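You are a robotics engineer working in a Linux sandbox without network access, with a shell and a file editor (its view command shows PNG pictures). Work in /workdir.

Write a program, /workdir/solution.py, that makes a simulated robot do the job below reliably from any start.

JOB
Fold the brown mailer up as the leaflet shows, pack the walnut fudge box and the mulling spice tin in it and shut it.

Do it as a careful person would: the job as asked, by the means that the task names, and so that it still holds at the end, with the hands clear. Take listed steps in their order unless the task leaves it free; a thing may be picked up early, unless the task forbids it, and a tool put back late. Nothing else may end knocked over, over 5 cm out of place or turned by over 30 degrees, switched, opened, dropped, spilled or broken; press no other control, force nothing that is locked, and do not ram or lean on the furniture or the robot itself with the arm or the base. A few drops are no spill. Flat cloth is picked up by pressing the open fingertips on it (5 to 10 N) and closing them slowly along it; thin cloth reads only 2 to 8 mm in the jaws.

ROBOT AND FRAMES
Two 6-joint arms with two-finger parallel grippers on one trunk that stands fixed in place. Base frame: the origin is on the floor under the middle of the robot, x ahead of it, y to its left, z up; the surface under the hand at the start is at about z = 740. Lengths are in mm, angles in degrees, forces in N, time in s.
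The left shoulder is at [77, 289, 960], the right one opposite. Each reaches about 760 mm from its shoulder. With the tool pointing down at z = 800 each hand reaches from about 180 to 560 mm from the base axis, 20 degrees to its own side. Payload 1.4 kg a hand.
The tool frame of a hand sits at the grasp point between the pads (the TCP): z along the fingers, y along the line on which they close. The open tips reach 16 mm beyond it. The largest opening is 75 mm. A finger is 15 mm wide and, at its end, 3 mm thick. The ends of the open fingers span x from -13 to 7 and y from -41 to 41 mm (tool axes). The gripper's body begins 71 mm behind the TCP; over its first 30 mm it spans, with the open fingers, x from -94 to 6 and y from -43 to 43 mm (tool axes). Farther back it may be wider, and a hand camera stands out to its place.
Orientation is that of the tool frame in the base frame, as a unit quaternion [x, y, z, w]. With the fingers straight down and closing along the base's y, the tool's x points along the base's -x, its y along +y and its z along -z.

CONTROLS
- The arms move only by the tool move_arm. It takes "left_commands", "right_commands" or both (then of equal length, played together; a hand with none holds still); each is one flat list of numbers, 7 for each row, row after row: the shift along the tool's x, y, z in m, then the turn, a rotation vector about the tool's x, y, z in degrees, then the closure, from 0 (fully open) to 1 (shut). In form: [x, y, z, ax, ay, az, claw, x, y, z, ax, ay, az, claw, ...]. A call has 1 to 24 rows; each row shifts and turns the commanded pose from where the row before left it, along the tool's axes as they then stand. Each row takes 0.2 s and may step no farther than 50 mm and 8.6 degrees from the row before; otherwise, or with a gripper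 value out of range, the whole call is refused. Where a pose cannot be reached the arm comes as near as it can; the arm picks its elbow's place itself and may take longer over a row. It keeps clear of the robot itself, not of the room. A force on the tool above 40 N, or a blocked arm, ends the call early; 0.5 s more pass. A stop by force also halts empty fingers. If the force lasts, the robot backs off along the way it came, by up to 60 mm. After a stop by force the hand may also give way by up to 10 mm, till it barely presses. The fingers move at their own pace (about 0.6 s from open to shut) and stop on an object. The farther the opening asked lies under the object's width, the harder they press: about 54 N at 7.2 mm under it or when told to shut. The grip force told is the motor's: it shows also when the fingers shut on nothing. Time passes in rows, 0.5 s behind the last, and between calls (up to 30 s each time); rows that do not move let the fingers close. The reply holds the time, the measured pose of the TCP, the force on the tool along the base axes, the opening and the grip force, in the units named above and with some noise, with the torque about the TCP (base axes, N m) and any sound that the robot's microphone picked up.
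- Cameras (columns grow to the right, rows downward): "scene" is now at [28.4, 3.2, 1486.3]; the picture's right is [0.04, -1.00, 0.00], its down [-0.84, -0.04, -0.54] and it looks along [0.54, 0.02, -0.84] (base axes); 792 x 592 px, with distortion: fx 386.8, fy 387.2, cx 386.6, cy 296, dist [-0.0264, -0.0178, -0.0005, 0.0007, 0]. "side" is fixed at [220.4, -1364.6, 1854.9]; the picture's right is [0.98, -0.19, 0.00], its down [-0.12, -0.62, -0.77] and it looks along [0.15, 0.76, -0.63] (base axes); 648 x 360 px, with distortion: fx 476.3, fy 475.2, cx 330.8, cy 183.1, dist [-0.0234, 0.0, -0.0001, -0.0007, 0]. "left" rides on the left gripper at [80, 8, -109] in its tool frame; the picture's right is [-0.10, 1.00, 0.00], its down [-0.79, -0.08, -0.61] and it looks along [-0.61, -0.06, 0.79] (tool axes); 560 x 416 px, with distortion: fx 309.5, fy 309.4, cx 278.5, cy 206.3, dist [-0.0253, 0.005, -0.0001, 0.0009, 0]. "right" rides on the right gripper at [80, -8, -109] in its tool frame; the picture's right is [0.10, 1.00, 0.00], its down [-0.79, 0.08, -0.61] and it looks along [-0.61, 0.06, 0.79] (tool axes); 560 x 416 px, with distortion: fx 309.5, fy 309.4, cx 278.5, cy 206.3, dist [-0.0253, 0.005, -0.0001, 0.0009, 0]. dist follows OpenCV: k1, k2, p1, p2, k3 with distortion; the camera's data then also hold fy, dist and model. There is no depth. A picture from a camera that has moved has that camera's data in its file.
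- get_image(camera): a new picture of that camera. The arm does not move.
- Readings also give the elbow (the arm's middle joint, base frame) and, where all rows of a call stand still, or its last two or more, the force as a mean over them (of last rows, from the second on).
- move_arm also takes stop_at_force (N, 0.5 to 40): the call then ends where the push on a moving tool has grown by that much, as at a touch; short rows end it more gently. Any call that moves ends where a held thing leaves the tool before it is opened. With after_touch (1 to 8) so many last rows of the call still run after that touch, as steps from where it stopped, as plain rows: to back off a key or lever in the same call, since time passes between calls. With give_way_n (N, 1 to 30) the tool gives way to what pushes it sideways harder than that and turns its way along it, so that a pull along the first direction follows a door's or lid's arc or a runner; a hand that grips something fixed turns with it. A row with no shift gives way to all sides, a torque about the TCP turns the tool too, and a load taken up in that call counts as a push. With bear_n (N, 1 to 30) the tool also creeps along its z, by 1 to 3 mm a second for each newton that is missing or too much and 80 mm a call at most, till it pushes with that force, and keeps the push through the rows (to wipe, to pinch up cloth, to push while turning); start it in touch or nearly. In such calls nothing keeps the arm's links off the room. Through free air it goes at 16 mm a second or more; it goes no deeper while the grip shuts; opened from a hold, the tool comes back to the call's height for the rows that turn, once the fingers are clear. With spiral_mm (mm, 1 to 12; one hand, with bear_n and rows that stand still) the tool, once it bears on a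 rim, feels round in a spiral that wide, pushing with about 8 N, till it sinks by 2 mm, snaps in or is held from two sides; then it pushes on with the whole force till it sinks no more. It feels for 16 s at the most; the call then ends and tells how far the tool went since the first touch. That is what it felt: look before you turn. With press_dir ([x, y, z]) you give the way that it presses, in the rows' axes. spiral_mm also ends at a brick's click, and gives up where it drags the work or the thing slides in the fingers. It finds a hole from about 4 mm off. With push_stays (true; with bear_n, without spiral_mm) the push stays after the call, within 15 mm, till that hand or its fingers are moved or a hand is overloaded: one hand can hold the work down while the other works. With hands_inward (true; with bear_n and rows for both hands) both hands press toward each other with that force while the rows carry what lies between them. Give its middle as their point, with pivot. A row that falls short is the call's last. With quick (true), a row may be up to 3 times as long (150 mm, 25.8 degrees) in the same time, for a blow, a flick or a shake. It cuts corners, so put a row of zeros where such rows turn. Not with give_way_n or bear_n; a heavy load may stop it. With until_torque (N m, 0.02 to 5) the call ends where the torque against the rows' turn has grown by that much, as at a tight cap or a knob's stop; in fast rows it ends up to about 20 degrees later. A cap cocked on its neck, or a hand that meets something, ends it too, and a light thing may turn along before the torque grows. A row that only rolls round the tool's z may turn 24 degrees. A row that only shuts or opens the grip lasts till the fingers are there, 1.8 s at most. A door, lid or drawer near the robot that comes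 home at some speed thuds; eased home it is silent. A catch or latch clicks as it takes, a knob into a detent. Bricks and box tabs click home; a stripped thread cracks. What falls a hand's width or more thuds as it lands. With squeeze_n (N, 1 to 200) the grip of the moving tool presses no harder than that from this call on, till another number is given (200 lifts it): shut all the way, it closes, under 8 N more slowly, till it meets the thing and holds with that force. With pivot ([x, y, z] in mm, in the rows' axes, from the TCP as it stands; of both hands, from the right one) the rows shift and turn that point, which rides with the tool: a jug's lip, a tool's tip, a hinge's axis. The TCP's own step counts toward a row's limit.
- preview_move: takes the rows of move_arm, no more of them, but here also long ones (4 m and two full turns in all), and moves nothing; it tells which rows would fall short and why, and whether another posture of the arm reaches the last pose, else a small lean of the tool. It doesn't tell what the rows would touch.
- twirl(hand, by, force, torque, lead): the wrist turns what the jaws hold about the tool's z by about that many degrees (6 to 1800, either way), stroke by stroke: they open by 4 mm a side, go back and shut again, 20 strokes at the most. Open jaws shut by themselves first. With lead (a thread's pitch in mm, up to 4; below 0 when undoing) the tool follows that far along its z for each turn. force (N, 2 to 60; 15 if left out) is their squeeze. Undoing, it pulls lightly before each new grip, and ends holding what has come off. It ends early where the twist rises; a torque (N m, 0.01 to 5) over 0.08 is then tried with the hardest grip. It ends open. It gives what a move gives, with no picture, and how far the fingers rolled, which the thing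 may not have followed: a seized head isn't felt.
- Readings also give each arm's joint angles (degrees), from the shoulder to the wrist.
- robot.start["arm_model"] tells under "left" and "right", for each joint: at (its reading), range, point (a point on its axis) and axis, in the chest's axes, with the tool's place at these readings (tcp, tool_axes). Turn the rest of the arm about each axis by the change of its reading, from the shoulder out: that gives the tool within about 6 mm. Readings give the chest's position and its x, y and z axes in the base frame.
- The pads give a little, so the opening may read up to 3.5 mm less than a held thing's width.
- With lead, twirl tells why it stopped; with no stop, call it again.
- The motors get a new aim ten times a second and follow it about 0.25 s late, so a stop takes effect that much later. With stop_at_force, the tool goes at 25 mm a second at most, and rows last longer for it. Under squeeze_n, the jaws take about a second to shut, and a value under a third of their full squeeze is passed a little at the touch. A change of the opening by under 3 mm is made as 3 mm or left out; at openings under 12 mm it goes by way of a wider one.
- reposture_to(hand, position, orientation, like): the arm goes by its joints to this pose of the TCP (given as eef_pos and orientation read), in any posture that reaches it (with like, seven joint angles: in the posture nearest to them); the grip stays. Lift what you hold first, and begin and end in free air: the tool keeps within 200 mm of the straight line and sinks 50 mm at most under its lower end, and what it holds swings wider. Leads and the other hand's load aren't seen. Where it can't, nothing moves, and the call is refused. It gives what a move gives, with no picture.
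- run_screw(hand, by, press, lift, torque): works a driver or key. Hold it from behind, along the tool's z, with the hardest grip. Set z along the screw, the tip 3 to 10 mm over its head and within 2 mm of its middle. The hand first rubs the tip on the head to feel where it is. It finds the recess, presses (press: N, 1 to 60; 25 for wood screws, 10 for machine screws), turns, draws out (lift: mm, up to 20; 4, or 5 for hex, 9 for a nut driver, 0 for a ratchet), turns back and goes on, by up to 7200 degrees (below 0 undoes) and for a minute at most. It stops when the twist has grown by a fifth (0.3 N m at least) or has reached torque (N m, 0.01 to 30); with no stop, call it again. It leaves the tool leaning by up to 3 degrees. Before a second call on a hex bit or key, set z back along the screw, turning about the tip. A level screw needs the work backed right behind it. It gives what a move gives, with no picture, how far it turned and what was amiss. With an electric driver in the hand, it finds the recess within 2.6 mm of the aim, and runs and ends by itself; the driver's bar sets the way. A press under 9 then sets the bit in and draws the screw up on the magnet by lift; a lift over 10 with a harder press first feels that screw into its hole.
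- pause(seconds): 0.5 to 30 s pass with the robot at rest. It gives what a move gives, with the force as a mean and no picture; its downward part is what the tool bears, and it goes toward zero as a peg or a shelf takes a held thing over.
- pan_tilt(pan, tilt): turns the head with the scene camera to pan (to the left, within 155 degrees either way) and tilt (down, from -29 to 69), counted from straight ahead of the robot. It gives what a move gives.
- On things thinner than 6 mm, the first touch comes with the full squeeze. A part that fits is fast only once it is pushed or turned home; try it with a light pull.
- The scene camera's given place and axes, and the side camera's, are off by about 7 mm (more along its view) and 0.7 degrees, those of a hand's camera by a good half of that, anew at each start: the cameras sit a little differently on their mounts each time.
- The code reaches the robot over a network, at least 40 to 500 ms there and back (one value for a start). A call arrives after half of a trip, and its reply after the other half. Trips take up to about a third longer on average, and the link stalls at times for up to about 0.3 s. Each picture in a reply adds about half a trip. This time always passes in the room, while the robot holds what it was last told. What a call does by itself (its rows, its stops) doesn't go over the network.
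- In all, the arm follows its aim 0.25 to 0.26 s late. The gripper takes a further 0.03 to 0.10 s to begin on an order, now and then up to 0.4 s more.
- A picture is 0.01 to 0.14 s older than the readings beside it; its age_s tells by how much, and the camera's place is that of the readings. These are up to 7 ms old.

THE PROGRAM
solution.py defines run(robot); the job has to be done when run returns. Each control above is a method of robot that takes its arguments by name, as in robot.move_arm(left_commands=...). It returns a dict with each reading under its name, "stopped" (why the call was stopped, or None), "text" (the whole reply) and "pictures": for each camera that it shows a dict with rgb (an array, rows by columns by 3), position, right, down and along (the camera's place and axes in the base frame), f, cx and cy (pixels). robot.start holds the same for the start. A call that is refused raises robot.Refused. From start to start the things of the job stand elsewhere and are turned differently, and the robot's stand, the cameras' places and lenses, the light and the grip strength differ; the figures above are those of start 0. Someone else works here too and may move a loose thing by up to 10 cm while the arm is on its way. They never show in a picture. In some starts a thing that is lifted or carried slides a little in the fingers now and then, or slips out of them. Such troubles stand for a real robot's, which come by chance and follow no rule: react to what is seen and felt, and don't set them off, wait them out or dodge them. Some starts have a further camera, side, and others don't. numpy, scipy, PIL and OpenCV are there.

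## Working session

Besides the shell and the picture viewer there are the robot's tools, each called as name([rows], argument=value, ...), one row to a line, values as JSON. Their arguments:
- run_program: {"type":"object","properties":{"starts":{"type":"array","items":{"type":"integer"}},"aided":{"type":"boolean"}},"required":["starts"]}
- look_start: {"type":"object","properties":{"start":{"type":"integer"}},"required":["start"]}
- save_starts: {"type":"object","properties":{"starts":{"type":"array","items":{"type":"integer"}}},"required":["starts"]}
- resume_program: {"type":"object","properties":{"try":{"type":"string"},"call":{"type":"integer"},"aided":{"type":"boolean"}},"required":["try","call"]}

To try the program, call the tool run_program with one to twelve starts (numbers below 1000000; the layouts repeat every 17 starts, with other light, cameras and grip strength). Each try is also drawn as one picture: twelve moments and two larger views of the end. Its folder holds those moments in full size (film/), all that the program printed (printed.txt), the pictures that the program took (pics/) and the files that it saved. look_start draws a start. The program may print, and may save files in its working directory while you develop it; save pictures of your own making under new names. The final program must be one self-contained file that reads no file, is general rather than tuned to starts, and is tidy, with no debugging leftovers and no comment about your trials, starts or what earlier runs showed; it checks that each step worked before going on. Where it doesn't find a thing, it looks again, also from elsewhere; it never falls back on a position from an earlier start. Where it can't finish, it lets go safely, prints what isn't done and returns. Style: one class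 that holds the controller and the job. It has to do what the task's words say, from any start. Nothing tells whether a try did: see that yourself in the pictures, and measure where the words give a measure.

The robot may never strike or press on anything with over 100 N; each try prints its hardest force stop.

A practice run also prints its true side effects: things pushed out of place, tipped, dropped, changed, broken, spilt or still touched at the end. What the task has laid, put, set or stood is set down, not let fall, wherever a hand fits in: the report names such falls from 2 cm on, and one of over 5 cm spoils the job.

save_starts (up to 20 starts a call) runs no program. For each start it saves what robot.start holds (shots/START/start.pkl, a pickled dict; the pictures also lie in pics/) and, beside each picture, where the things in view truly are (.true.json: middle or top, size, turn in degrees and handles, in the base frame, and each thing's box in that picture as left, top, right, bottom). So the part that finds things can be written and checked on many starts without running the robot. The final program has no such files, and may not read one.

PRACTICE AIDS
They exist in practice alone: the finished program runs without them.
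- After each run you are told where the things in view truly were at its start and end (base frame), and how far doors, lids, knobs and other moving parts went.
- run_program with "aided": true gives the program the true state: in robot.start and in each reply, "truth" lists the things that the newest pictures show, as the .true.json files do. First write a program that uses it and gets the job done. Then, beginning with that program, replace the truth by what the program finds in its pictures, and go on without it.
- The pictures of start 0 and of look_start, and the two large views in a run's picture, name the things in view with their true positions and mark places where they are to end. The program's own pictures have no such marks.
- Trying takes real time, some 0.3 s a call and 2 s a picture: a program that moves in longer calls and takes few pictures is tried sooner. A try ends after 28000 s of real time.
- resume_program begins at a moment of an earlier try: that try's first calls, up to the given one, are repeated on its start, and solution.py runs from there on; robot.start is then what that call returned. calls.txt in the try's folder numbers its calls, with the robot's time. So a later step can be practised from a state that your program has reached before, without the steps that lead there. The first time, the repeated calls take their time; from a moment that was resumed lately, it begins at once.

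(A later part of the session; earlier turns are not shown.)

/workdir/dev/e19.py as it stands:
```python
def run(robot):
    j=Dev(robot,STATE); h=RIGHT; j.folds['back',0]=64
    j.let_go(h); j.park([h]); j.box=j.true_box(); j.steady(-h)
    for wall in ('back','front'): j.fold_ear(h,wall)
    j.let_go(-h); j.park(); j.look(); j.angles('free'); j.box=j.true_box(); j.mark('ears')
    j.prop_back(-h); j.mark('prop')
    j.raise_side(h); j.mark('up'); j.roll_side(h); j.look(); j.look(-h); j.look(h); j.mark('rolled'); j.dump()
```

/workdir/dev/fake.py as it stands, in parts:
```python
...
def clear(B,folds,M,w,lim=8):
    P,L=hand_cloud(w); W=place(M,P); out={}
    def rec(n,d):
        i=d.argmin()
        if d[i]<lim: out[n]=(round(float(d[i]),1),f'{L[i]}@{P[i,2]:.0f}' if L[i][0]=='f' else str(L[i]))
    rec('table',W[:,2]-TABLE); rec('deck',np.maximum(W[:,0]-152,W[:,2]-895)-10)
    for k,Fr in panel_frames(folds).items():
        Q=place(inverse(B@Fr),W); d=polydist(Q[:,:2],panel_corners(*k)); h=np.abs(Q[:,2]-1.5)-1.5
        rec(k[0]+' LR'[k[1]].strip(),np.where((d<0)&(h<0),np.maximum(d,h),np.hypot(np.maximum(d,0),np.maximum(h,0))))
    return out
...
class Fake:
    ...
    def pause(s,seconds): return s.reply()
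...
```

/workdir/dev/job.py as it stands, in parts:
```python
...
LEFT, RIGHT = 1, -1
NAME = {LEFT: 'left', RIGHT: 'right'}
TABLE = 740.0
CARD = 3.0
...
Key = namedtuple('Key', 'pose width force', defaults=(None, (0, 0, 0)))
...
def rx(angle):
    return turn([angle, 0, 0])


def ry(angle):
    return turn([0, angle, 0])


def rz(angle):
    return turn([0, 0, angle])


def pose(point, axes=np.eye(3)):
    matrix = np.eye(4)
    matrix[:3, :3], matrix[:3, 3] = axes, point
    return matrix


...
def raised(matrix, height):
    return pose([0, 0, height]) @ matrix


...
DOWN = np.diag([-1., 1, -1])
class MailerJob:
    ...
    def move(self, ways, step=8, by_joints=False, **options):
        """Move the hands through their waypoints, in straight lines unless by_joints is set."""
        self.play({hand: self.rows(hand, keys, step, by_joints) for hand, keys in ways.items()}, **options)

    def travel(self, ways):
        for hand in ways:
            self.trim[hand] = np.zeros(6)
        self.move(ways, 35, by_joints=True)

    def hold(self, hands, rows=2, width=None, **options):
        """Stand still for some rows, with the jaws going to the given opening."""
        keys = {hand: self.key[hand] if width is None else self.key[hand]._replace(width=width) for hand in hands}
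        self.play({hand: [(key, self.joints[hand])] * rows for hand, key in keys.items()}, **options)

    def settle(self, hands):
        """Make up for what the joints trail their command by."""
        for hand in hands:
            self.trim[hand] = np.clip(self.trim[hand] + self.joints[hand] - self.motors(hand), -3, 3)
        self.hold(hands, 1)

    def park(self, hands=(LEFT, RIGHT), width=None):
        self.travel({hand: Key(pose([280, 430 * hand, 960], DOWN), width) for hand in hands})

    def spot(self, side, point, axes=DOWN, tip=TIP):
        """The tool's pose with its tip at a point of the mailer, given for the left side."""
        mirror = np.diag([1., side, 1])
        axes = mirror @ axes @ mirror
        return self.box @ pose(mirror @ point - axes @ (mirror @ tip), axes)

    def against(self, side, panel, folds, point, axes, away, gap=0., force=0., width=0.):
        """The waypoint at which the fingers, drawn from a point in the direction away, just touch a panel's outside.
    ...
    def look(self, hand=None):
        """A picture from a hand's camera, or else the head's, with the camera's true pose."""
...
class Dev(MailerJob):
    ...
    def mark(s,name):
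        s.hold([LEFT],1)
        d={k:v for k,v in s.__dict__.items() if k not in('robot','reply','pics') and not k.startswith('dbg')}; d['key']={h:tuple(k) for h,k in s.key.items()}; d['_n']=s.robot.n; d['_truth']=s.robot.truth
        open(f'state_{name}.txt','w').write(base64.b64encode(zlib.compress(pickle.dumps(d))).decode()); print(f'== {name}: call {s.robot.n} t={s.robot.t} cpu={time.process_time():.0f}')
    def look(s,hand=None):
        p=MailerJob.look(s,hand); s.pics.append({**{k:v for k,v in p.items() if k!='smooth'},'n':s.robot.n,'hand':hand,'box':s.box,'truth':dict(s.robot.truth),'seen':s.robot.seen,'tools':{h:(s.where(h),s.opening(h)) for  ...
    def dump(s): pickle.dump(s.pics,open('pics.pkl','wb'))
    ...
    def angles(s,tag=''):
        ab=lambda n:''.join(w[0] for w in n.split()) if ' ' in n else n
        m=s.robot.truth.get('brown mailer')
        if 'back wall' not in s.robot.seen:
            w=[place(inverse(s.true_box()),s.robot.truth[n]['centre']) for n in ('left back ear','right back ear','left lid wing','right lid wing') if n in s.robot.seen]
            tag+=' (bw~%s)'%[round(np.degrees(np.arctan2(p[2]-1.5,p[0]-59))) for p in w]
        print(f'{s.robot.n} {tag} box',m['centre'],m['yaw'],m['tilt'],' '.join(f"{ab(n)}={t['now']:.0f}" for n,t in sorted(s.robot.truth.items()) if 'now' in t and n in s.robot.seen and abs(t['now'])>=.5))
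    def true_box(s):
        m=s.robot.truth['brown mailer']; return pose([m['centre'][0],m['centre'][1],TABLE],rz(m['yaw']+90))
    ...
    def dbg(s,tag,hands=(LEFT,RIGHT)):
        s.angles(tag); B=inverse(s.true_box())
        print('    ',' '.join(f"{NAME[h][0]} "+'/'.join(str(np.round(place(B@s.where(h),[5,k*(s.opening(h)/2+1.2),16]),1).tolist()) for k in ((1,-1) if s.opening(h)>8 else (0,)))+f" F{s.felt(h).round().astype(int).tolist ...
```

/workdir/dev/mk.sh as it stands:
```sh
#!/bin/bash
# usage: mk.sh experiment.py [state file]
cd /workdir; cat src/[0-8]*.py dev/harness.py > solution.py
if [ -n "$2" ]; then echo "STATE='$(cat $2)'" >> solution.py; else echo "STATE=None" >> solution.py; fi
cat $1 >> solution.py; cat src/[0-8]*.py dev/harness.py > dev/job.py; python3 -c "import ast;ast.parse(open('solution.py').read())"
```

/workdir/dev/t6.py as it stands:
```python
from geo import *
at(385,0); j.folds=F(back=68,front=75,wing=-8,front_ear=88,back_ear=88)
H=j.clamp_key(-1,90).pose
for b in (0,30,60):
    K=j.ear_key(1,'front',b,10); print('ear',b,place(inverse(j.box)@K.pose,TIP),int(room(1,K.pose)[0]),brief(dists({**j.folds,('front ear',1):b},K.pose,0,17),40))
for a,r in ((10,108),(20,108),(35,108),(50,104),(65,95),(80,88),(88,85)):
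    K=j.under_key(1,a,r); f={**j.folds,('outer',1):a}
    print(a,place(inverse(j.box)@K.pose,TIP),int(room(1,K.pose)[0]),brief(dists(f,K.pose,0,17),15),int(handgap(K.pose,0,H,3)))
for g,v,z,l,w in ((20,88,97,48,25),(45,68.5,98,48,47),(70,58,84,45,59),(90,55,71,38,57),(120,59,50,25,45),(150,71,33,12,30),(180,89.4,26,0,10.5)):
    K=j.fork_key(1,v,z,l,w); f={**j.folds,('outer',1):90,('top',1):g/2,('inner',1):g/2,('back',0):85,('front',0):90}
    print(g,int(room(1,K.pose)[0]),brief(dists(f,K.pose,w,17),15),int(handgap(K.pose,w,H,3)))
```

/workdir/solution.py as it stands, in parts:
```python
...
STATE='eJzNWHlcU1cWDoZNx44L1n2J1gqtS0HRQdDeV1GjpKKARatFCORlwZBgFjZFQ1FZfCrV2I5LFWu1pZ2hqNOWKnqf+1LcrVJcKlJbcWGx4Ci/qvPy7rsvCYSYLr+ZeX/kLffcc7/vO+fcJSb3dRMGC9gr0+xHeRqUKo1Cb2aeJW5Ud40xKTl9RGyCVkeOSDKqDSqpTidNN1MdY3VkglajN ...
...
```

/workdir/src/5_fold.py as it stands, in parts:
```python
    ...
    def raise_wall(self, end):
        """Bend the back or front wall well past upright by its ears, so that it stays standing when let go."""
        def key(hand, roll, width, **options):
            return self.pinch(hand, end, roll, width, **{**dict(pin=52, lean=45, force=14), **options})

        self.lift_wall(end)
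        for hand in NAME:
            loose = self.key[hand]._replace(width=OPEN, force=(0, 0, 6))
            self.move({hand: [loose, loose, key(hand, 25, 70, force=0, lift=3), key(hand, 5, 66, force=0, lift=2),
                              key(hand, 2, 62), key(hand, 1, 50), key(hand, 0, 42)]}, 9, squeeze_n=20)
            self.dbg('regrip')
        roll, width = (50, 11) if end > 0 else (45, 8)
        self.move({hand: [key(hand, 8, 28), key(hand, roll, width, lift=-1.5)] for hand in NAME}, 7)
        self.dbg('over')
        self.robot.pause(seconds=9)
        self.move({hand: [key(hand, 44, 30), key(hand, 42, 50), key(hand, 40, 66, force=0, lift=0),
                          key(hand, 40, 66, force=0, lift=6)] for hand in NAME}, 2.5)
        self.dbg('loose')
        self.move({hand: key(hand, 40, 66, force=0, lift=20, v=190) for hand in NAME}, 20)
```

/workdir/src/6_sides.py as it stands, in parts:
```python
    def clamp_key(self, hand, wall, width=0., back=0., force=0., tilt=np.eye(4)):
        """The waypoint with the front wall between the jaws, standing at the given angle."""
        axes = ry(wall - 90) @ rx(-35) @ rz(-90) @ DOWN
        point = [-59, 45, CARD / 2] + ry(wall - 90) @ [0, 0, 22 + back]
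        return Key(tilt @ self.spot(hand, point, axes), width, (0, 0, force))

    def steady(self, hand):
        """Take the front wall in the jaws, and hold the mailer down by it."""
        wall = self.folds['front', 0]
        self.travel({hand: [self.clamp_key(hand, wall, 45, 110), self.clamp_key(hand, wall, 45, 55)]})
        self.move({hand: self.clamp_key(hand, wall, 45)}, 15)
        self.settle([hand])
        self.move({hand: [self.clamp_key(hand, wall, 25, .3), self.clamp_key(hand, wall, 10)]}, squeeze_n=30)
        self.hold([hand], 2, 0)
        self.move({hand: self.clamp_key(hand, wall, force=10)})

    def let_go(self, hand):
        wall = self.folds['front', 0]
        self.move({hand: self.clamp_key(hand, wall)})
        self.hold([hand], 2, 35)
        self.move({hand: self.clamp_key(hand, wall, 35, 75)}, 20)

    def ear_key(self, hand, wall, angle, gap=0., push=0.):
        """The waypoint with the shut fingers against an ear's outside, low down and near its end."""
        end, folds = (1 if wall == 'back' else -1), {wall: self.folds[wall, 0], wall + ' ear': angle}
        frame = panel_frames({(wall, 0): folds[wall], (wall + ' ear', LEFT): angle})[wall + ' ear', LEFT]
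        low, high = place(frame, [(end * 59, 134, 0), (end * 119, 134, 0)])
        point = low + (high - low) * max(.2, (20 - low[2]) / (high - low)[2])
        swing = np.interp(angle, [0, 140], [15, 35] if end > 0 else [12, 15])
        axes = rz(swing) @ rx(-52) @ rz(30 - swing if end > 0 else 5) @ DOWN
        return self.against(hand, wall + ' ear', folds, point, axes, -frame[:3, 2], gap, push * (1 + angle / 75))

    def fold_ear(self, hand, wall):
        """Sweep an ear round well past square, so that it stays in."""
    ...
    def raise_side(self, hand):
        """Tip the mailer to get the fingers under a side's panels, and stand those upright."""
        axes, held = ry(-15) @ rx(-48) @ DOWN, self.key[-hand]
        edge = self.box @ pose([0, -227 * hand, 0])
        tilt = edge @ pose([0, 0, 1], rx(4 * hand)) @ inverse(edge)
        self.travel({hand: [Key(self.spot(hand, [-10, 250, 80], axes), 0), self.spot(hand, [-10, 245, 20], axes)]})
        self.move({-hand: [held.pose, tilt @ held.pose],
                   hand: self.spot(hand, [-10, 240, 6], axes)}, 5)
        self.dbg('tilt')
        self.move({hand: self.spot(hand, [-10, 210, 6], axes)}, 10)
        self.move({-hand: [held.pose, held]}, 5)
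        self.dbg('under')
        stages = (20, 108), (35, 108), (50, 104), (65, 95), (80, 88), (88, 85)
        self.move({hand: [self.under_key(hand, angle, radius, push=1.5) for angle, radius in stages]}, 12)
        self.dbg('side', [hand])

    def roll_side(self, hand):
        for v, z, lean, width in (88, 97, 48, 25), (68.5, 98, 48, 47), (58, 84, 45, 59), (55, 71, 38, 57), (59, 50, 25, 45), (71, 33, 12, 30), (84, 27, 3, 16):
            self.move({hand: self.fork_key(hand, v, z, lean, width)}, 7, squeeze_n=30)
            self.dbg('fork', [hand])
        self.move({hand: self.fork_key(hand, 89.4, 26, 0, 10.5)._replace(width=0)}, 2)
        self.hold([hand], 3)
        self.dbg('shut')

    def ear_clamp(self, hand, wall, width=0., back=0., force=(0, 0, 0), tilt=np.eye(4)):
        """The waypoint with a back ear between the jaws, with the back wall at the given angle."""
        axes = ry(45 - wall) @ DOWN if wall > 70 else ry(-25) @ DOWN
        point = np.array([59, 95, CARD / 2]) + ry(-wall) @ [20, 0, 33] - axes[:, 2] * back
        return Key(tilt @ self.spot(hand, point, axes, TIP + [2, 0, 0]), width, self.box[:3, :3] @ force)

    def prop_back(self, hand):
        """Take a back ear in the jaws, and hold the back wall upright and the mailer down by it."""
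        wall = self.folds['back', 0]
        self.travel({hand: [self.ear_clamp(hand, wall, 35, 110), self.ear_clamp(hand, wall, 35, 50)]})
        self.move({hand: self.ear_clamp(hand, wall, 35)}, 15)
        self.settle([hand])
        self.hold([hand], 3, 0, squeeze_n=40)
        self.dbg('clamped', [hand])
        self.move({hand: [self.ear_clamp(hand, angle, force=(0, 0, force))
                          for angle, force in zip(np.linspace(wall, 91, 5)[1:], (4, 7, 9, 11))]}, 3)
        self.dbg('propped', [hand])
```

```bash
cd /workdir
sed -i "s/np.maximum(W\[:,0\]-152,W\[:,2\]-895)-10/np.maximum(W[:,0]-170,W[:,2]-900)-10/" dev/geo.py
python3 - <<'E'
s=open('src/6_sides.py').read()
s=s.replace("rz(30 - swing if end > 0 else 5) @ DOWN","rz(30 - swing if end > 0 else np.interp(angle, [0, 90], [-15, 5])) @ DOWN")
s=s.replace('''    def steady(self, hand):
''','''    def steady(self, hand, goal=None):
''')
s=s.replace('''        self.hold([hand], 2, 0)
        self.move({hand: self.clamp_key(hand, wall, force=10)})
''','''        self.hold([hand], 2, 0)
        if goal is not None:
            start, self.box = self.clamp_key(hand, wall).pose, goal
            self.move({hand: [raised(start, 2), raised(self.clamp_key(hand, wall).pose, 2)]}, 12)
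            self.settle([hand])
        self.move({hand: self.clamp_key(hand, wall, force=10)})
''')
open('src/6_sides.py','w').write(s)
E
sed -i 's/j.box=j.true_box(); j.steady(-h)/j.box=j.true_box(); j.steady(-h,pose([400,0,TABLE])); j.dbg("steady",[-h])/' dev/e19.py
dev/mk.sh dev/e19.py runs/037_start9/state_e1.txt; python3 dev/fake.py 9 | tail -1; cd dev; sed -i 's/at(385,0)/at(400,0)/' t6.py; python3 t6.py | head -3
```

```text
== rolled: call 195 t=88.5 cpu=1
ear 0 [-95.5 134.   12. ] 30 front earL=5 table=9 deck=11
ear 30 [-59.1 137.9  16.2] 38 front earL=9 outerL=11 table=14 topL=21 innerL=25
ear 60 [-36.1 126.4  20.1] 39 front earL=10 outerL=15 table=18
```

resume_program(try="037_start9", call=144, aided=true)

```text
start 9: the program crashed; ended at 401 s after 35 calls; force stops 1, the hardest at 40 N; side effects: gift box left back ear is still touched; picture: runs/040_start9/film.png
truly, at the start (base frame, mm): brown mailer middle [405.0, -68.0, 741.0], turned -94.0 degrees; walnut fudge box middle [436.0, 265.0, 750.0], turned -119.0 degrees; brown mailer inside top [409.0, -68.0, 743.0], turned -94.0 degrees; mulling spice tin middle [462.0, -382.0, 749.0], turned -77.0 degrees; brown mailer right outer wall middle [396.0, -198.0, 741.0], turned to -0.0 degrees (shut 90.0, open 0.0); brown mailer right front ear middle [307.0, -183.0, 741.0], turned to -0.0 degrees (shut 90.0, open 0.0); brown mailer right wall top middle [393.0, -233.0, 741.0], turned to 0.0 degrees (shut 90.0, open 0.0); brown mailer right inner wall middle [391.0, -267.0, 741.0], turned to 0.0 degrees (shut 90.0, open 0.0); brown mailer front wall middle [315.0, -62.0, 741.0], turned to 0.0 degrees (shut 90.0, open 0.0); brown mailer right back ear middle [485.0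, -195.0, 741.0], turned to 0.0 degrees (shut 90.0, open 0.0); brown mailer back wall middle [495.0, -74.0, 741.0], turned to -0.0 degrees (shut 90.0, open 0.0); brown mailer right lid wing middle [577.0, -191.0, 741.0], turned to 0.0 degrees (shut 90.0, open 0.0); brown mailer left front ear middle [324.0, 59.0, 741.0], turned to -0.0 degrees (shut 90.0, open 0.0); brown mailer left outer wall middle [414.0, 61.0, 741.0], turned to -0.0 degrees (shut 90.0, open 0.0); brown mailer lid middle [584.0, -81.0, 741.0], turned to -0.0 degrees (shut 90.0, open 0.0); brown mailer left back ear middle [502.0, 47.0, 741.0], turned to 0.0 degrees (shut 90.0, open 0.0)
truly, at the end (base frame, mm): brown mailer middle [404.0, -1.0, 749.0], turned -87.0 degrees; walnut fudge box middle [363.0, 387.0, 750.0], turned -180.0 degrees; brown mailer inside top [408.0, -1.0, 750.0], turned -87.0 degrees; mulling spice tin middle [361.0, -391.0, 749.0], turned 0.0 degrees; brown mailer left back ear middle [436.0, 99.0, 777.0], turned to 87.2 degrees (shut 90.0, open 0.0); brown mailer right inner wall middle [415.0, -199.0, 761.0], turned to 1.1 degrees (shut 90.0, open 0.0); brown mailer left outer wall middle [398.0, 129.0, 743.0], turned to 2.1 degrees (shut 90.0, open 0.0); brown mailer left front ear middle [358.0, 94.0, 779.0], turned to 89.4 degrees (shut 90.0, open 0.0); brown mailer left wall top middle [396.0, 164.0, 742.0], turned to 1.1 degrees (shut 90.0, open 0.0); brown mailer right wall top middle [413.0, -165.0, 758.0], turned to 1.1 degrees (shut 90.0, open 0.0); brown mailer left lid wing middle [474.0, 120.0, 863.0], turned to -6.0 degrees (shut 90.0, open 0.0); brown mailer back wall middle [467.0, 4.0, 781.0], turned to 82.6 degrees (shut 90.0, open 0.0); brown mailer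 left inner wall middle [394.0, 198.0, 742.0], turned to 0.5 degrees (shut 90.0, open 0.0); brown mailer right outer wall middle [411.0, -130.0, 756.0], turned to 0.0 degrees (shut 90.0, open 0.0); brown mailer front wall middle [337.0, -3.0, 778.0], turned to 75.1 degrees (shut 90.0, open 0.0); brown mailer lid middle [477.0, 10.0, 869.0], turned to 0.0 degrees (shut 90.0, open 0.0)
truly, parts that move: brown mailer right outer wall turns from 90 (shut) to 0 (open) degrees: -0 at the start, -0 to 0.2 on the way, 0 at the end; brown mailer right front ear turns from 90 (shut) to 0 (open) degrees: -0 at the start, -0 to 156 on the way, 87.2 at the end; brown mailer right wall top turns from 90 (shut) to 0 (open) degrees: 0 at the start, 0 to 1.2 on the way, 1.1 at the end; brown mailer right inner wall turns from 90 (shut) to 0 (open) degrees: 0 at the start, 0 to 1.1 on the way, 1.1 at the end; brown mailer front wall turns from 90 (shut) to 0 (open) degrees: 0 at the start, 0 to 75.2 on the way, 75.1 at the end; brown mailer right back ear turns from 90 (shut) to 0 (open) degrees: 0 at the start, -0.2 to 156.2 on the way, 87.5 at the end; brown mailer back wall turns from 90 (shut) to 0 (open) degrees: -0 at the start, -0 to 85 on the way, 82.6 at the end; brown mailer right lid wing turns from 90 (shut) to 0 (open) degrees: 0 at the start, -11 to 0 on the way, -11 at the end
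-3,-2,1] w0 g2
160 loose box [400.0, 2.0, 742.0] -89.0 0 bw=61 fw=75 lbe=87 lfe=90 lwt=1 rbe=88 riw=1 rlw=-11 rwt=1
     r [36.3,-178.9,65.4] F[0,2,-1] w0 g2
162 ear box [400.0, 2.0, 742.0] -89.0 0 bw=61 fw=75 lbe=87 lfe=90 liw=0 lwt=1 rbe=88 rfe=156 riw=1 rwt=1
     r [-45.7,-64.7,15.2] F[2,0,1] w0 g2
164 loose box [400.0, 2.0, 742.0] -89.0 0 bw=61 fw=75 lbe=87 lfe=90 liw=0 lwt=1 rbe=88 rfe=87 riw=1 rwt=1
     r [-41.2,-177.3,58.9] F[0,1,-3] w0 g2
169 free (bw~[102, 102, 60, 60]) box [401.0, 1.0, 741.0] -89.0 0 lbe=87 lfe=90 liw=0 llw=-6 lwt=1 rbe=88 rfe=87 riw=1 rlw=-11 rwt=1
== ears: call 170 t=381.3 cpu=1
174 clamped box [403.0, 0.0, 742.0] -88.0 0 bw=61 fw=75 lbe=89 lfe=89 liw=0 llw=-6 lwt=1 rbe=88 rfe=87
     l [35.0,94.5,32.6] F[0,1,0] w2 g37
175 propped box [407.0, -1.0, 742.0] -89.0 0 bw=85 fw=75 lbe=90 lfe=89 liw=0 llw=-6 lwt=1 rbe=88 rfe=87
     l [25.7,94.3,20.3] F[-2,0,13] w2 g37
== prop: call 176 t=394.5 cpu=1
178 tilt box [404.0, -1.0, 750.0] -88.0 4 bw=83 fw=75 lbe=88 lfe=89 liw=0 llw=-6 low=2 lwt=1 riw=1 rwt=1
     l [25.1,97.5,24.9] F[1,-1,-1] w2 g36 r [-16.4,-239.6,1.8] F[0,0,4] w0 g2
  [179] stops so far: 1, the hardest at 40 N | stopped in row 3 (right hand): the force on the tool passed its limit at 40 N (the readings are from after the stop); the commanded pose is now the measured one
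Traceback (most recent call last):
  File "solution.py", line 822, in run
    j.raise_side(h); j.mark('up'); j.roll_side(h); j.look(); j.look(-h); j.look(h); j.mark('rolled'); j.dump()
    ~~~~~~~~~~~~^^^
  File "solution.py", line 733, in raise_side
    self.move({hand: self.spot(hand, [-10, 210, 6], axes)}, 10)
    ~~~~~~~~~^^^^^^^^^^^^^^^^^^^^^^^^^^^^^^^^^^^^^^^^^^^^^^^^^^
  File "solution.py", line 341, in move
    self.play({hand: self.rows(hand, keys, step, by_joints) for hand, keys in ways.items()}, **options)
    ~~~~~~~~~^^^^^^^^^^^^^^^^^^^^^^^^^^^^^^^^^^^^^^^^^^^^^^^^^^^^^^^^^^^^^^^^^^^^^^^^^^^^^^^^^^^^^^^^^^
  File "solution.py", line 309, in play
    raise Stuck(f"a move was cut short ({self.reply['stopped'] or 'out of reach'})")
<run_path>.Stuck: a move was cut short (stopped in row 3 (right hand): the force on the tool passed its limit at 40 N (the readings are from after the stop); the commanded pose is now the measured one)
```

```bash
cd /workdir; python3 - <<'E'
s=open('src/6_sides.py').read()
s=s.replace("rx(4 * hand)","rx(4.5 * hand)")
s=s.replace("""                   hand: self.spot(hand, [-10, 240, 6], axes)}, 5)
        self.dbg('tilt')
        self.move({hand: self.spot(hand, [-10, 210, 6], axes)}, 10)
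""","""                   hand: self.spot(hand, [-10, 240, 11], axes)}, 5)
        self.settle([hand])
        self.dbg('tilt')
        self.move({hand: self.spot(hand, [-10, 210, 9], axes)}, 10)
""")
s=s.replace("np.linspace(wall, 91, 5)[1:], (4, 7, 9, 11))]}, 3)","np.linspace(wall, 96, 5)[1:], (5, 9, 12, 14))]}, 3)")
s=s.replace("axes = ry(45 - wall) @ DOWN if wall > 70 else ry(-25) @ DOWN","axes = ry(np.interp(wall, [60, 96], [-22, -50])) @ DOWN")
open('src/6_sides.py','w').write(s)
E
cat > dev/e20.py <<'E'
def run(robot):
    j=Dev(robot,STATE); h=RIGHT; j.folds['back',0]=61
    j.prop_back(-h); j.mark('prop')
    j.raise_side(h); j.mark('up'); j.roll_side(h); j.look(); j.look(-h); j.look(h); j.mark('rolled'); j.dump()
E
dev/mk.sh dev/e20.py runs/040_start9/state_ears.txt; python3 dev/fake.py 9 | tail -1
```

```text
== rolled: call 196 t=38.7 cpu=1
```

resume_program(try="040_start9", call=170, aided=true)

```text
start 9: the program ran to its end; ended at 422 s after 26 calls; force stops 0; side effects: gift box left back ear is still touched; gift box right side is still touched; gift box right inner is still touched; gift box left front ear is still touched; picture: runs/041_start9/film.png
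truly, at the start (base frame, mm): brown mailer middle [405.0, -68.0, 741.0], turned -94.0 degrees; walnut fudge box middle [436.0, 265.0, 750.0], turned -119.0 degrees; brown mailer inside top [409.0, -68.0, 743.0], turned -94.0 degrees; mulling spice tin middle [462.0, -382.0, 749.0], turned -77.0 degrees; brown mailer right outer wall middle [396.0, -198.0, 741.0], turned to -0.0 degrees (shut 90.0, open 0.0); brown mailer right front ear middle [307.0, -183.0, 741.0], turned to -0.0 degrees (shut 90.0, open 0.0); brown mailer right wall top middle [393.0, -233.0, 741.0], turned to 0.0 degrees (shut 90.0, open 0.0); brown mailer right inner wall middle [391.0, -267.0, 741.0], turned to 0.0 degrees (shut 90.0, open 0.0); brown mailer front wall middle [315.0, -62.0, 741.0], turned to 0.0 degrees (shut 90.0, open 0.0); brown mailer right back ear middle [485.0, -195.0, 741.0], turned to 0.0 degrees (shut 90.0, open 0.0); brown mailer back wall middle [495.0, -74.0, 741.0], turned to -0.0 degrees (shut 90.0, open 0.0); brown mailer right lid wing middle [577.0, -191.0, 741.0], turned to 0.0 degrees (shut 90.0, open 0.0); brown mailer left front ear middle [324.0, 59.0, 741.0], turned to -0.0 degrees (shut 90.0, open 0.0); brown mailer left outer wall middle [414.0, 61.0, 741.0], turned to -0.0 degrees (shut 90.0, open 0.0); brown mailer lid middle [584.0, -81.0, 741.0], turned to -0.0 degrees (shut 90.0, open 0.0); brown mailer left back ear middle [502.0, 47.0, 741.0], turned to 0.0 degrees (shut 90.0, open 0.0)
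truly, at the end (base frame, mm): brown mailer middle [407.0, 8.0, 741.0], turned -90.0 degrees; walnut fudge box middle [363.0, 387.0, 750.0], turned -180.0 degrees; brown mailer inside top [411.0, 8.0, 743.0], turned -90.0 degrees; mulling spice tin middle [361.0, -391.0, 749.0], turned 0.0 degrees; brown mailer right inner wall middle [406.0, -74.0, 781.0], turned to 115.4 degrees (shut 90.0, open 0.0); brown mailer left back ear middle [439.0, 101.0, 771.0], turned to 93.5 degrees (shut 90.0, open 0.0); brown mailer right outer wall middle [406.0, -91.0, 773.0], turned to 89.7 degrees (shut 90.0, open 0.0); brown mailer right wall top middle [406.0, -89.0, 807.0], turned to 41.6 degrees (shut 90.0, open 0.0); brown mailer right front ear middle [366.0, -87.0, 777.0], turned to 89.4 degrees (shut 90.0, open 0.0); brown mailer right back ear middle [438.0, -88.0, 771.0], turned to 89.5 degrees (shut 90.0, open 0.0); brown mailer left outer wall middle [408.0, 138.0, 742.0], turned to 0.8 degrees (shut 90.0, open 0.0); brown mailer left front ear middle [367.0, 102.0, 777.0], turned to 93.1 degrees (shut 90.0, open 0.0); brown mailer left wall top middle [408.0, 173.0, 742.0], turned to 1.1 degrees (shut 90.0, open 0.0); brown mailer right lid wing middle [464.0, -103.0, 863.0], turned to -8.1 degrees (shut 90.0, open 0.0); brown mailer back wall middle [465.0, 7.0, 773.0], turned to 91.2 degrees (shut 90.0, open 0.0); brown mailer left lid wing middle [465.0, 118.0, 863.0], turned to -5.9 degrees (shut 90.0, open 0.0)
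truly, parts that move: brown mailer right outer wall turns from 90 (shut) to 0 (open) degrees: -0 at the start, -0 to 90.4 on the way, 89.7 at the end; brown mailer right front ear turns from 90 (shut) to 0 (open) degrees: -0 at the start, -0 to 156 on the way, 89.4 at the end; brown mailer right wall top turns from 90 (shut) to 0 (open) degrees: 0 at the start, 0 to 50.1 on the way, 41.6 at the end; brown mailer right inner wall turns from 90 (shut) to 0 (open) degrees: 0 at the start, 0 to 115.4 on the way, 115.4 at the end; brown mailer front wall turns from 90 (shut) to 0 (open) degrees: 0 at the start, 0 to 75.2 on the way, 75 at the end; brown mailer right back ear turns from 90 (shut) to 0 (open) degrees: 0 at the start, -0.2 to 156.2 on the way, 89.5 at the end; brown mailer back wall turns from 90 (shut) to 0 (open) degrees: -0 at the start, -0 to 92.3 on the way, 91.2 at the end; brown mailer right lid wing turns from 90 (shut) to 0 (open) degrees: 0 at the start, -11 to 0 on the way, -8.1 at the end
174 clamped box [402.0, 1.0, 742.0] -89.0 0 bw=61 fw=75 lbe=90 lfe=89 liw=0 llw=-6 lwt=1 rbe=88 rfe=87
     l [36.7,94.4,33.4] F[0,0,0] w2 g37
175 propped box [406.0, 0.0, 741.0] -90.0 0 bw=92 fw=75 lbe=91 lfe=90 liw=0 llw=-6 lwt=1 rbe=88 rfe=87
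     l [24.6,93.2,16.2] F[-6,2,26] w2 g36
== prop: call 176 t=394.9 cpu=0
179 tilt box [399.0, 1.0, 750.0] -91.0 4 bw=90 fw=75 lbe=91 lfe=90 liw=0 llw=-6 low=3 lwt=1 riw=1 rwt=1
     l [25.6,95.4,21.6] F[2,-1,0] w2 g37 r [-5.4,-239.8,8.4] F[-1,1,1] w0 g2
181 under box [404.0, 6.0, 742.0] -92.0 0 bw=92 fw=75 lbe=94 lfe=94 liw=0 llw=-6 low=1 lwt=1 riw=3 row=8 rwt=4
     l [23.5,90.1,15.4] F[-2,0,25] w2 g36 r [-7.1,-217.4,5.4] F[0,-4,0] w0 g2
182 side box [403.0, 6.0, 742.0] -92.0 0 bw=92 lbe=94 lfe=94 llw=-6 low=1 lwt=1 rbe=89 rfe=87 riw=4 rlw=-11 row=80 rwt=5
     r [-16.4,-111.5,82.8] F[-3,-2,0] w0 g2
== up: call 183 t=408.6 cpu=1
184 fork box [403.0, 6.0, 742.0] -92.0 0 bw=92 lbe=94 lfe=94 llw=-6 low=1 lwt=1 rbe=90 rfe=90 riw=3 rlw=-11 row=90 rwt=4
     r [-14.7,-95.8,91.1]/[-5.4,-113.6,73.0] F[1,-1,0] w25 g0
185 fork box [403.0, 6.0, 742.0] -92.0 0 bw=92 lbe=94 lfe=94 llw=-6 low=1 lwt=1 rbe=90 rfe=92 riw=13 rlw=-11 row=90 rwt=23
     r [-14.9,-79.0,91.7]/[2.3,-112.0,58.9] F[-2,-5,2] w47 g0
186 fork box [403.0, 6.0, 741.0] -92.0 0 bw=92 lbe=94 lfe=95 llw=-6 low=1 lwt=1 rbe=90 rfe=94 riw=29 rlw=-11 row=90 rwt=41
     r [-15.4,-66.0,80.6]/[4.7,-108.5,41.4] F[0,-5,3] w59 g0
187 fork box [403.0, 6.0, 741.0] -92.0 0 bw=92 lbe=94 lfe=95 llw=-6 low=1 lwt=1 rbe=90 rfe=95 riw=39 rlw=-11 row=90 rwt=50
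     r [-14.5,-59.5,70.9]/[3.5,-103.8,37.3] F[-1,-1,3] w56 g0
188 fork box [403.0, 6.0, 741.0] -92.0 0 bw=92 lbe=94 lfe=95 llw=-6 low=1 lwt=1 rbe=90 rfe=94 riw=78 rlw=-10 row=90 rwt=48
     r [-8.1,-63.1,50.6]/[1.7,-105.2,31.5] F[-2,-5,6] w45 g4
189 fork box [407.0, 8.0, 741.0] -90.0 0 bw=91 lbe=94 lfe=93 llw=-6 low=1 lwt=1 rbe=90 rfe=90 riw=101 rlw=-8 row=89 rwt=41
     r [-8.1,-68.2,38.7]/[-5.1,-100.6,30.6] F[-4,-4,14] w31 g11
190 fork box [407.0, 8.0, 741.0] -90.0 0 bw=91 lbe=94 lfe=93 llw=-6 low=1 lwt=1 rbe=90 rfe=89 riw=111 rlw=-8 row=90 rwt=38
     r [-6.3,-73.1,34.0]/[-5.2,-101.9,30.6] F[-4,-1,17] w27 g28
192 shut box [407.0, 8.0, 741.0] -90.0 0 bw=91 lbe=94 lfe=93 llw=-6 low=1 lwt=1 rbe=90 rfe=89 riw=113 rlw=-8 row=90 rwt=40
     l [25.6,88.3,16.7] F[-2,1,22] w2 g36 r [-5.4,-75.4,32.5]/[-4.8,-102.1,30.8] F[-4,0,15] w24 g26
== rolled: call 196 t=421.9 cpu=1
```

```bash
cd /workdir; grep -l "fw=1[34]" runs/*/printed.txt; grep -h -A1 "fw=1[2-4]" runs/01[7-9]*/printed.txt runs/02[0-5]*/printed.txt | cut -c1-190 | head -40
```

```text
runs/024_start9/printed.txt
runs/025_start9/printed.txt
runs/031_start9/printed.txt
runs/032_start9/printed.txt
runs/036_start9/printed.txt
101 dwell box [405.0, -69.0, 746.0] -93.0 4 bw=4 fw=120 low=1 row=1
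102 rest box [405.0, -69.0, 742.0] -93.0 0 fw=71 low=1 row=1
--
103  box [405.0, -69.0, 741.0] -93.0 0 fw=138 lfe=-2 rfe=-2
104 rest box [405.0, -69.0, 742.0] -93.0 0 fw=76 lfe=-1 rfe=-1
--
105  box [405.0, -69.0, 741.0] -93.0 0 fw=144 lfe=-11 rfe=-11
106 rest box [405.0, -69.0, 742.0] -93.0 0 fw=81 lfe=-6 rfe=-6
--
113 at box [407.0, -70.0, 743.0] -92.0 1 bw=2 fw=126 low=1
113 after 0 box [407.0, -70.0, 743.0] -92.0 1 bw=2 fw=126 low=1
114    rest box [407.0, -70.0, 742.0] -92.0 0 fw=63 low=1
115 at box [407.0, -70.0, 742.0] -92.0 0 fw=127 low=0 row=0
116 after 30 box [407.0, -70.0, 742.0] -92.0 0 fw=128 low=0 row=0
117    rest box [407.0, -70.0, 742.0] -92.0 0 fw=76 low=0 row=0
118 at box [407.0, -70.0, 742.0] -92.0 0 fw=130
121 after 90 box [407.0, -71.0, 742.0] -92.0 0 fw=131
122    rest box [407.0, -71.0, 742.0] -92.0 0 fw=78
```

```bash
cd /workdir; cut -c1-200 runs/024_start9/printed.txt | tail -32; cat dev/e13.py; cut -c1-200 runs/036_start9/printed.txt | grep -A1 "over"
```

```text
95 90 r tip [-66.2 -48.3  51.6] err [-3.  -3.3  0.1] rot [-0.5  1.  -0.4] F [-5.4 -1.5  1. ] w 0.0 g 45.1
95  box [405.0, -69.0, 742.0] -93.0 0 fw=84
96 rest box [405.0, -69.0, 742.0] -93.0 0 fw=42
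97 120 r tip [-36.7 -45.5  46.8] err [ 1.1 -0.5 -0.3] rot [-0.2 -0.1 -0.4] F [-6.3  0.3  1. ] w 0.0 g 45.6
97  box [405.0, -69.0, 744.0] -93.0 3 bw=3 fw=117 low=0
98 rest box [405.0, -69.0, 742.0] -93.0 0 fw=58 low=0
99 later box [405.0, -69.0, 742.0] -93.0 0 fw=58 low=0
100 again box [405.0, -69.0, 746.0] -93.0 4 bw=4 fw=119 low=1 row=1
101 dwell r tip [-35.  -43.2  47.3] err [2.9 1.8 0.2] rot [ 0.6 -0.5 -0.5] F [-4.8  0.9  0.4] w 0.0 g 45.4
101 dwell box [405.0, -69.0, 746.0] -93.0 4 bw=4 fw=120 low=1 row=1
102 rest box [405.0, -69.0, 742.0] -93.0 0 fw=71 low=1 row=1
103 140 r tip [-19.9 -44.5  38.6] err [3.7 0.5 1.6] rot [ 0.3 -0.6 -0.4] F [-5.6  0.3  8.1] w 0.0 g 45.1
103  box [405.0, -69.0, 741.0] -93.0 0 fw=138 lfe=-2 rfe=-2
104 rest box [405.0, -69.0, 742.0] -93.0 0 fw=76 lfe=-1 rfe=-1
105 160 r tip [-16.9 -44.   30.3] err [-3.6  1.   7.9] rot [ 0.7  1.2 -1. ] F [-4.3 -2.2 28.1] w 0.0 g 45.5
105  box [405.0, -69.0, 741.0] -93.0 0 fw=144 lfe=-11 rfe=-11
106 rest box [405.0, -69.0, 742.0] -93.0 0 fw=81 lfe=-6 rfe=-6
  [107] stops so far: 1, the hardest at 48 N | stopped in row 19 (right hand): the force on the tool passed its limit at 48 N (the readings are from after the stop); the commanded pose is now the meas
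Traceback (most recent call last):
  File "solution.py", line 606, in run
    j.move({h:[A(x,0,2.5+x/30) for x in np.arange(a,top+.1,(top-a)/np.ceil((top-a)/6))]},7); j.show(h,top); j.angles()
    ~~~~~~^^^^^^^^^^^^^^^^^^^^^^^^^^^^^^^^^^^^^^^^^^^^^^^^^^^^^^^^^^^^^^^^^^^^^^^^^^^^^^^^^
  File "solution.py", line 335, in move
    self.play({hand: self.rows(hand, keys, step, by_joints) for hand, keys in ways.items()}, **options)
    ~~~~~~~~~^^^^^^^^^^^^^^^^^^^^^^^^^^^^^^^^^^^^^^^^^^^^^^^^^^^^^^^^^^^^^^^^^^^^^^^^^^^^^^^^^^^^^^^^^^
  File "solution.py", line 303, in play
    raise Stuck(f"a move was cut short ({self.reply['stopped'] or 'out of reach'})")
<run_path>.Stuck: a move was cut short (stopped in row 19 (right hand): the force on the tool passed its limit at 48 N (the readings are from after the stop); the commanded pose is now the measured on
def run(robot):
    j=Dev(robot,STATE); h=RIGHT
    P=j.spot(LEFT,[105,70,3],rx(-35)@rz(-90)@DOWN,[5,0,16])
    j.travel({LEFT:[Key(raised(P,70),75),raised(P,8)]}); j.move({LEFT:[P,Key(raised(P,-.5),75,[0,0,24])]},3); j.show(LEFT,'hold')
    def A(al,gap=0,F=0):
        c,s=np.cos(np.radians(al)),np.sin(np.radians(al)); aw=[-1,0,0] if al<90 else [-s,0,-c]
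        return j.against(h,'front',{'front':al},np.array([-59-50*c,45,max(1.5+50*s-8*(al<90),1.5)]),ry(np.interp(al,[30,120,150],[-18,-5,0]))@rx(-20)@rz(-90)@DOWN,aw,gap,F)
    a=29; j.hold([h],3,0,squeeze_n=200)
    K0=A(a,6); j.travel({h:[K0._replace(pose=pose([-10,0,60])@K0.pose),K0._replace(pose=pose([-5,0,5])@K0.pose)]}); j.move({h:K0}); j.show(h,'under')
    for top,low in ((90,40),(120,55),(140,65),(160,75),(175,80)):
        j.move({h:[A(x,0,2.5+x/30) for x in np.arange(a,top+.1,(top-a)/np.ceil((top-a)/6))]},7); j.show(h,top); j.angles()
        j.move({h:[A(x,2) for x in np.arange(top,low-1,-5)]},12); j.angles('rest'); a=low
        if top==120:
            j.robot.pause(seconds=20); j.angles('later')
            j.move({h:[A(x,0,2.5+x/30) for x in np.arange(a,top+.1,5)]},7); j.angles('again'); j.robot.pause(seconds=25); j.show(h,'dwell'); j.angles('dwell')
            j.move({h:[A(x,2) for x in np.arange(top,low-1,-5)]},12); j.angles('rest')
    j.robot.pause(seconds=25); j.look(); j.angles('later'); j.mark('b'); j.dump()
106 over box [399.0, -30.0, 747.0] -96.0 1 bw=130 lbe=12 llw=-11 low=-8 lwt=7 rbe=3 rlw=-21 row=-2 rwt=3
     l [56.6,116.9,19.9]/[47.0,115.9,8.7] F[1,8,20] w12 g13 r [50.4,-114.4,6.6]/[58.9,-114.5,16.8] F[-1,-1,13] w11 g4
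--
121 over box [397.0, -29.0, 742.0] -96.0 0 bw=66 fw=130 lbe=10 lfe=-5 liw=0 lwt=1 rfe=-5 riw=1 rwt=1
     l [-53.9,115.1,2.7]/[-61.2,115.1,10.4] F[0,-1,12] w8 g0 r [-58.6,-117.4,6.8] F[-5,3,13] w8 g0
```

```bash
cd /workdir; python3 - <<'E'
s=open('src/5_fold.py').read()
i=s.index("        self.robot.pause(seconds=9)")
s=s[:i]+'''
        def release(hands):
            self.move({hand: [key(hand, 44, 30), key(hand, 42, 50), key(hand, 40, 66, force=0, lift=0),
                              key(hand, 40, 66, force=0, lift=6)] for hand in hands}, 2.5 if LEFT in hands else 6)
            self.dbg('loose')
            self.move({hand: key(hand, 40, 66, force=0, lift=20, v=190) for hand in hands}, 20)

        if end > 0:
            self.robot.pause(seconds=9)
            release(NAME)
        else:
            release([RIGHT])
            self.crease_front(RIGHT)
            release([LEFT])

    def crease_front(self, hand):
        """Press the bent front wall down as far as its ears allow, so that it stays all but upright."""
        def key(angle, gap=0., force=0.):
            point = np.array([-59, 35, CARD / 2]) + ry(angle) @ [-50, 0, 0]
            touch = self.against(hand, 'front', dict(front=angle), point, rx(-20) @ rz(-90) @ DOWN,
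                                 ry(angle) @ [0, 0, -1], gap)
            return touch._replace(force=self.box[:3, :3] @ [-min(force, 6), 0, force])

        self.travel({hand: [Key(raised(self.key[hand].pose, 50), 0), raised(key(110, 5).pose, 50)]})
        self.move({hand: [key(110, 5), key(120, 1), key(130, 0, 3), key(137, 0, 8), key(144, 0, 24)]}, 8)
        self.dbg('press')
        self.robot.pause(seconds=9)
        self.dbg('dwelt')
        self.move({hand: [key(137, 0, 6), key(128, 1), key(118, 4)]}, 4)
        self.move({hand: raised(key(100, 12).pose, 70)}, 20)
        self.dbg('off')
'''
open('src/5_fold.py','w').write(s)
s=open('src/6_sides.py').read()
s=s.replace("np.linspace(wall, 96, 5)[1:], (5, 9, 12, 14))]}, 3)","np.linspace(wall, 94, 5)[1:], (5, 8, 10, 11))]}, 3)")
s=s.replace("ry(-wall) @ [20, 0, 33] - axes","ry(-wall) @ [24, 0, 28] - axes")
s=s.replace("[60, 96], [-22, -50]","[60, 94], [-24, -46]")
open('src/6_sides.py','w').write(s)
E
cat > dev/e21.py <<'E'
def run(robot):
    j=Dev(robot,STATE); j.raise_wall(-1); j.park([LEFT]); j.angles('parked'); j.box=j.true_box(); j.mark('walls')
    j.folds={('front',0):87,('back',0):66}
    for h in (LEFT,RIGHT):
        j.steady(-h,pose([400,0,TABLE]) if h==LEFT else None); j.dbg('steady',[-h])
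        for wall in ('back','front'): j.fold_ear(h,wall)
        j.park([h]); j.let_go(-h); j.angles('free'); j.box=j.true_box()
    j.mark('ears'); h=RIGHT; j.folds['back',0]=63
    j.prop_back(-h); j.mark('prop')
    j.raise_side(h); j.mark('up'); j.roll_side(h); j.look(); j.look(-h); j.look(h); j.mark('rolled'); j.dump()
E
dev/mk.sh dev/e21.py runs/036_start9/state_w1.txt; python3 dev/fake.py 9 | tail -1
```

```text
== rolled: call 196 t=165.2 cpu=2
```

```bash
cd /workdir; python3 - <<'E'
s=open('src/6_sides.py').read()
s=s.replace("""        self.move({hand: self.clamp_key(hand, wall, 35, 75)}, 20)
""","""        clear = self.clamp_key(hand, wall, 35, 70).pose
        self.move({hand: [clear, pose([0, 130 * hand, 30]) @ clear]}, 25)
""")
open('src/6_sides.py','w').write(s)
E
dev/mk.sh dev/e21.py runs/036_start9/state_w1.txt; python3 dev/fake.py 9 | tail -1
```

```text
== rolled: call 196 t=168.4 cpu=2
```

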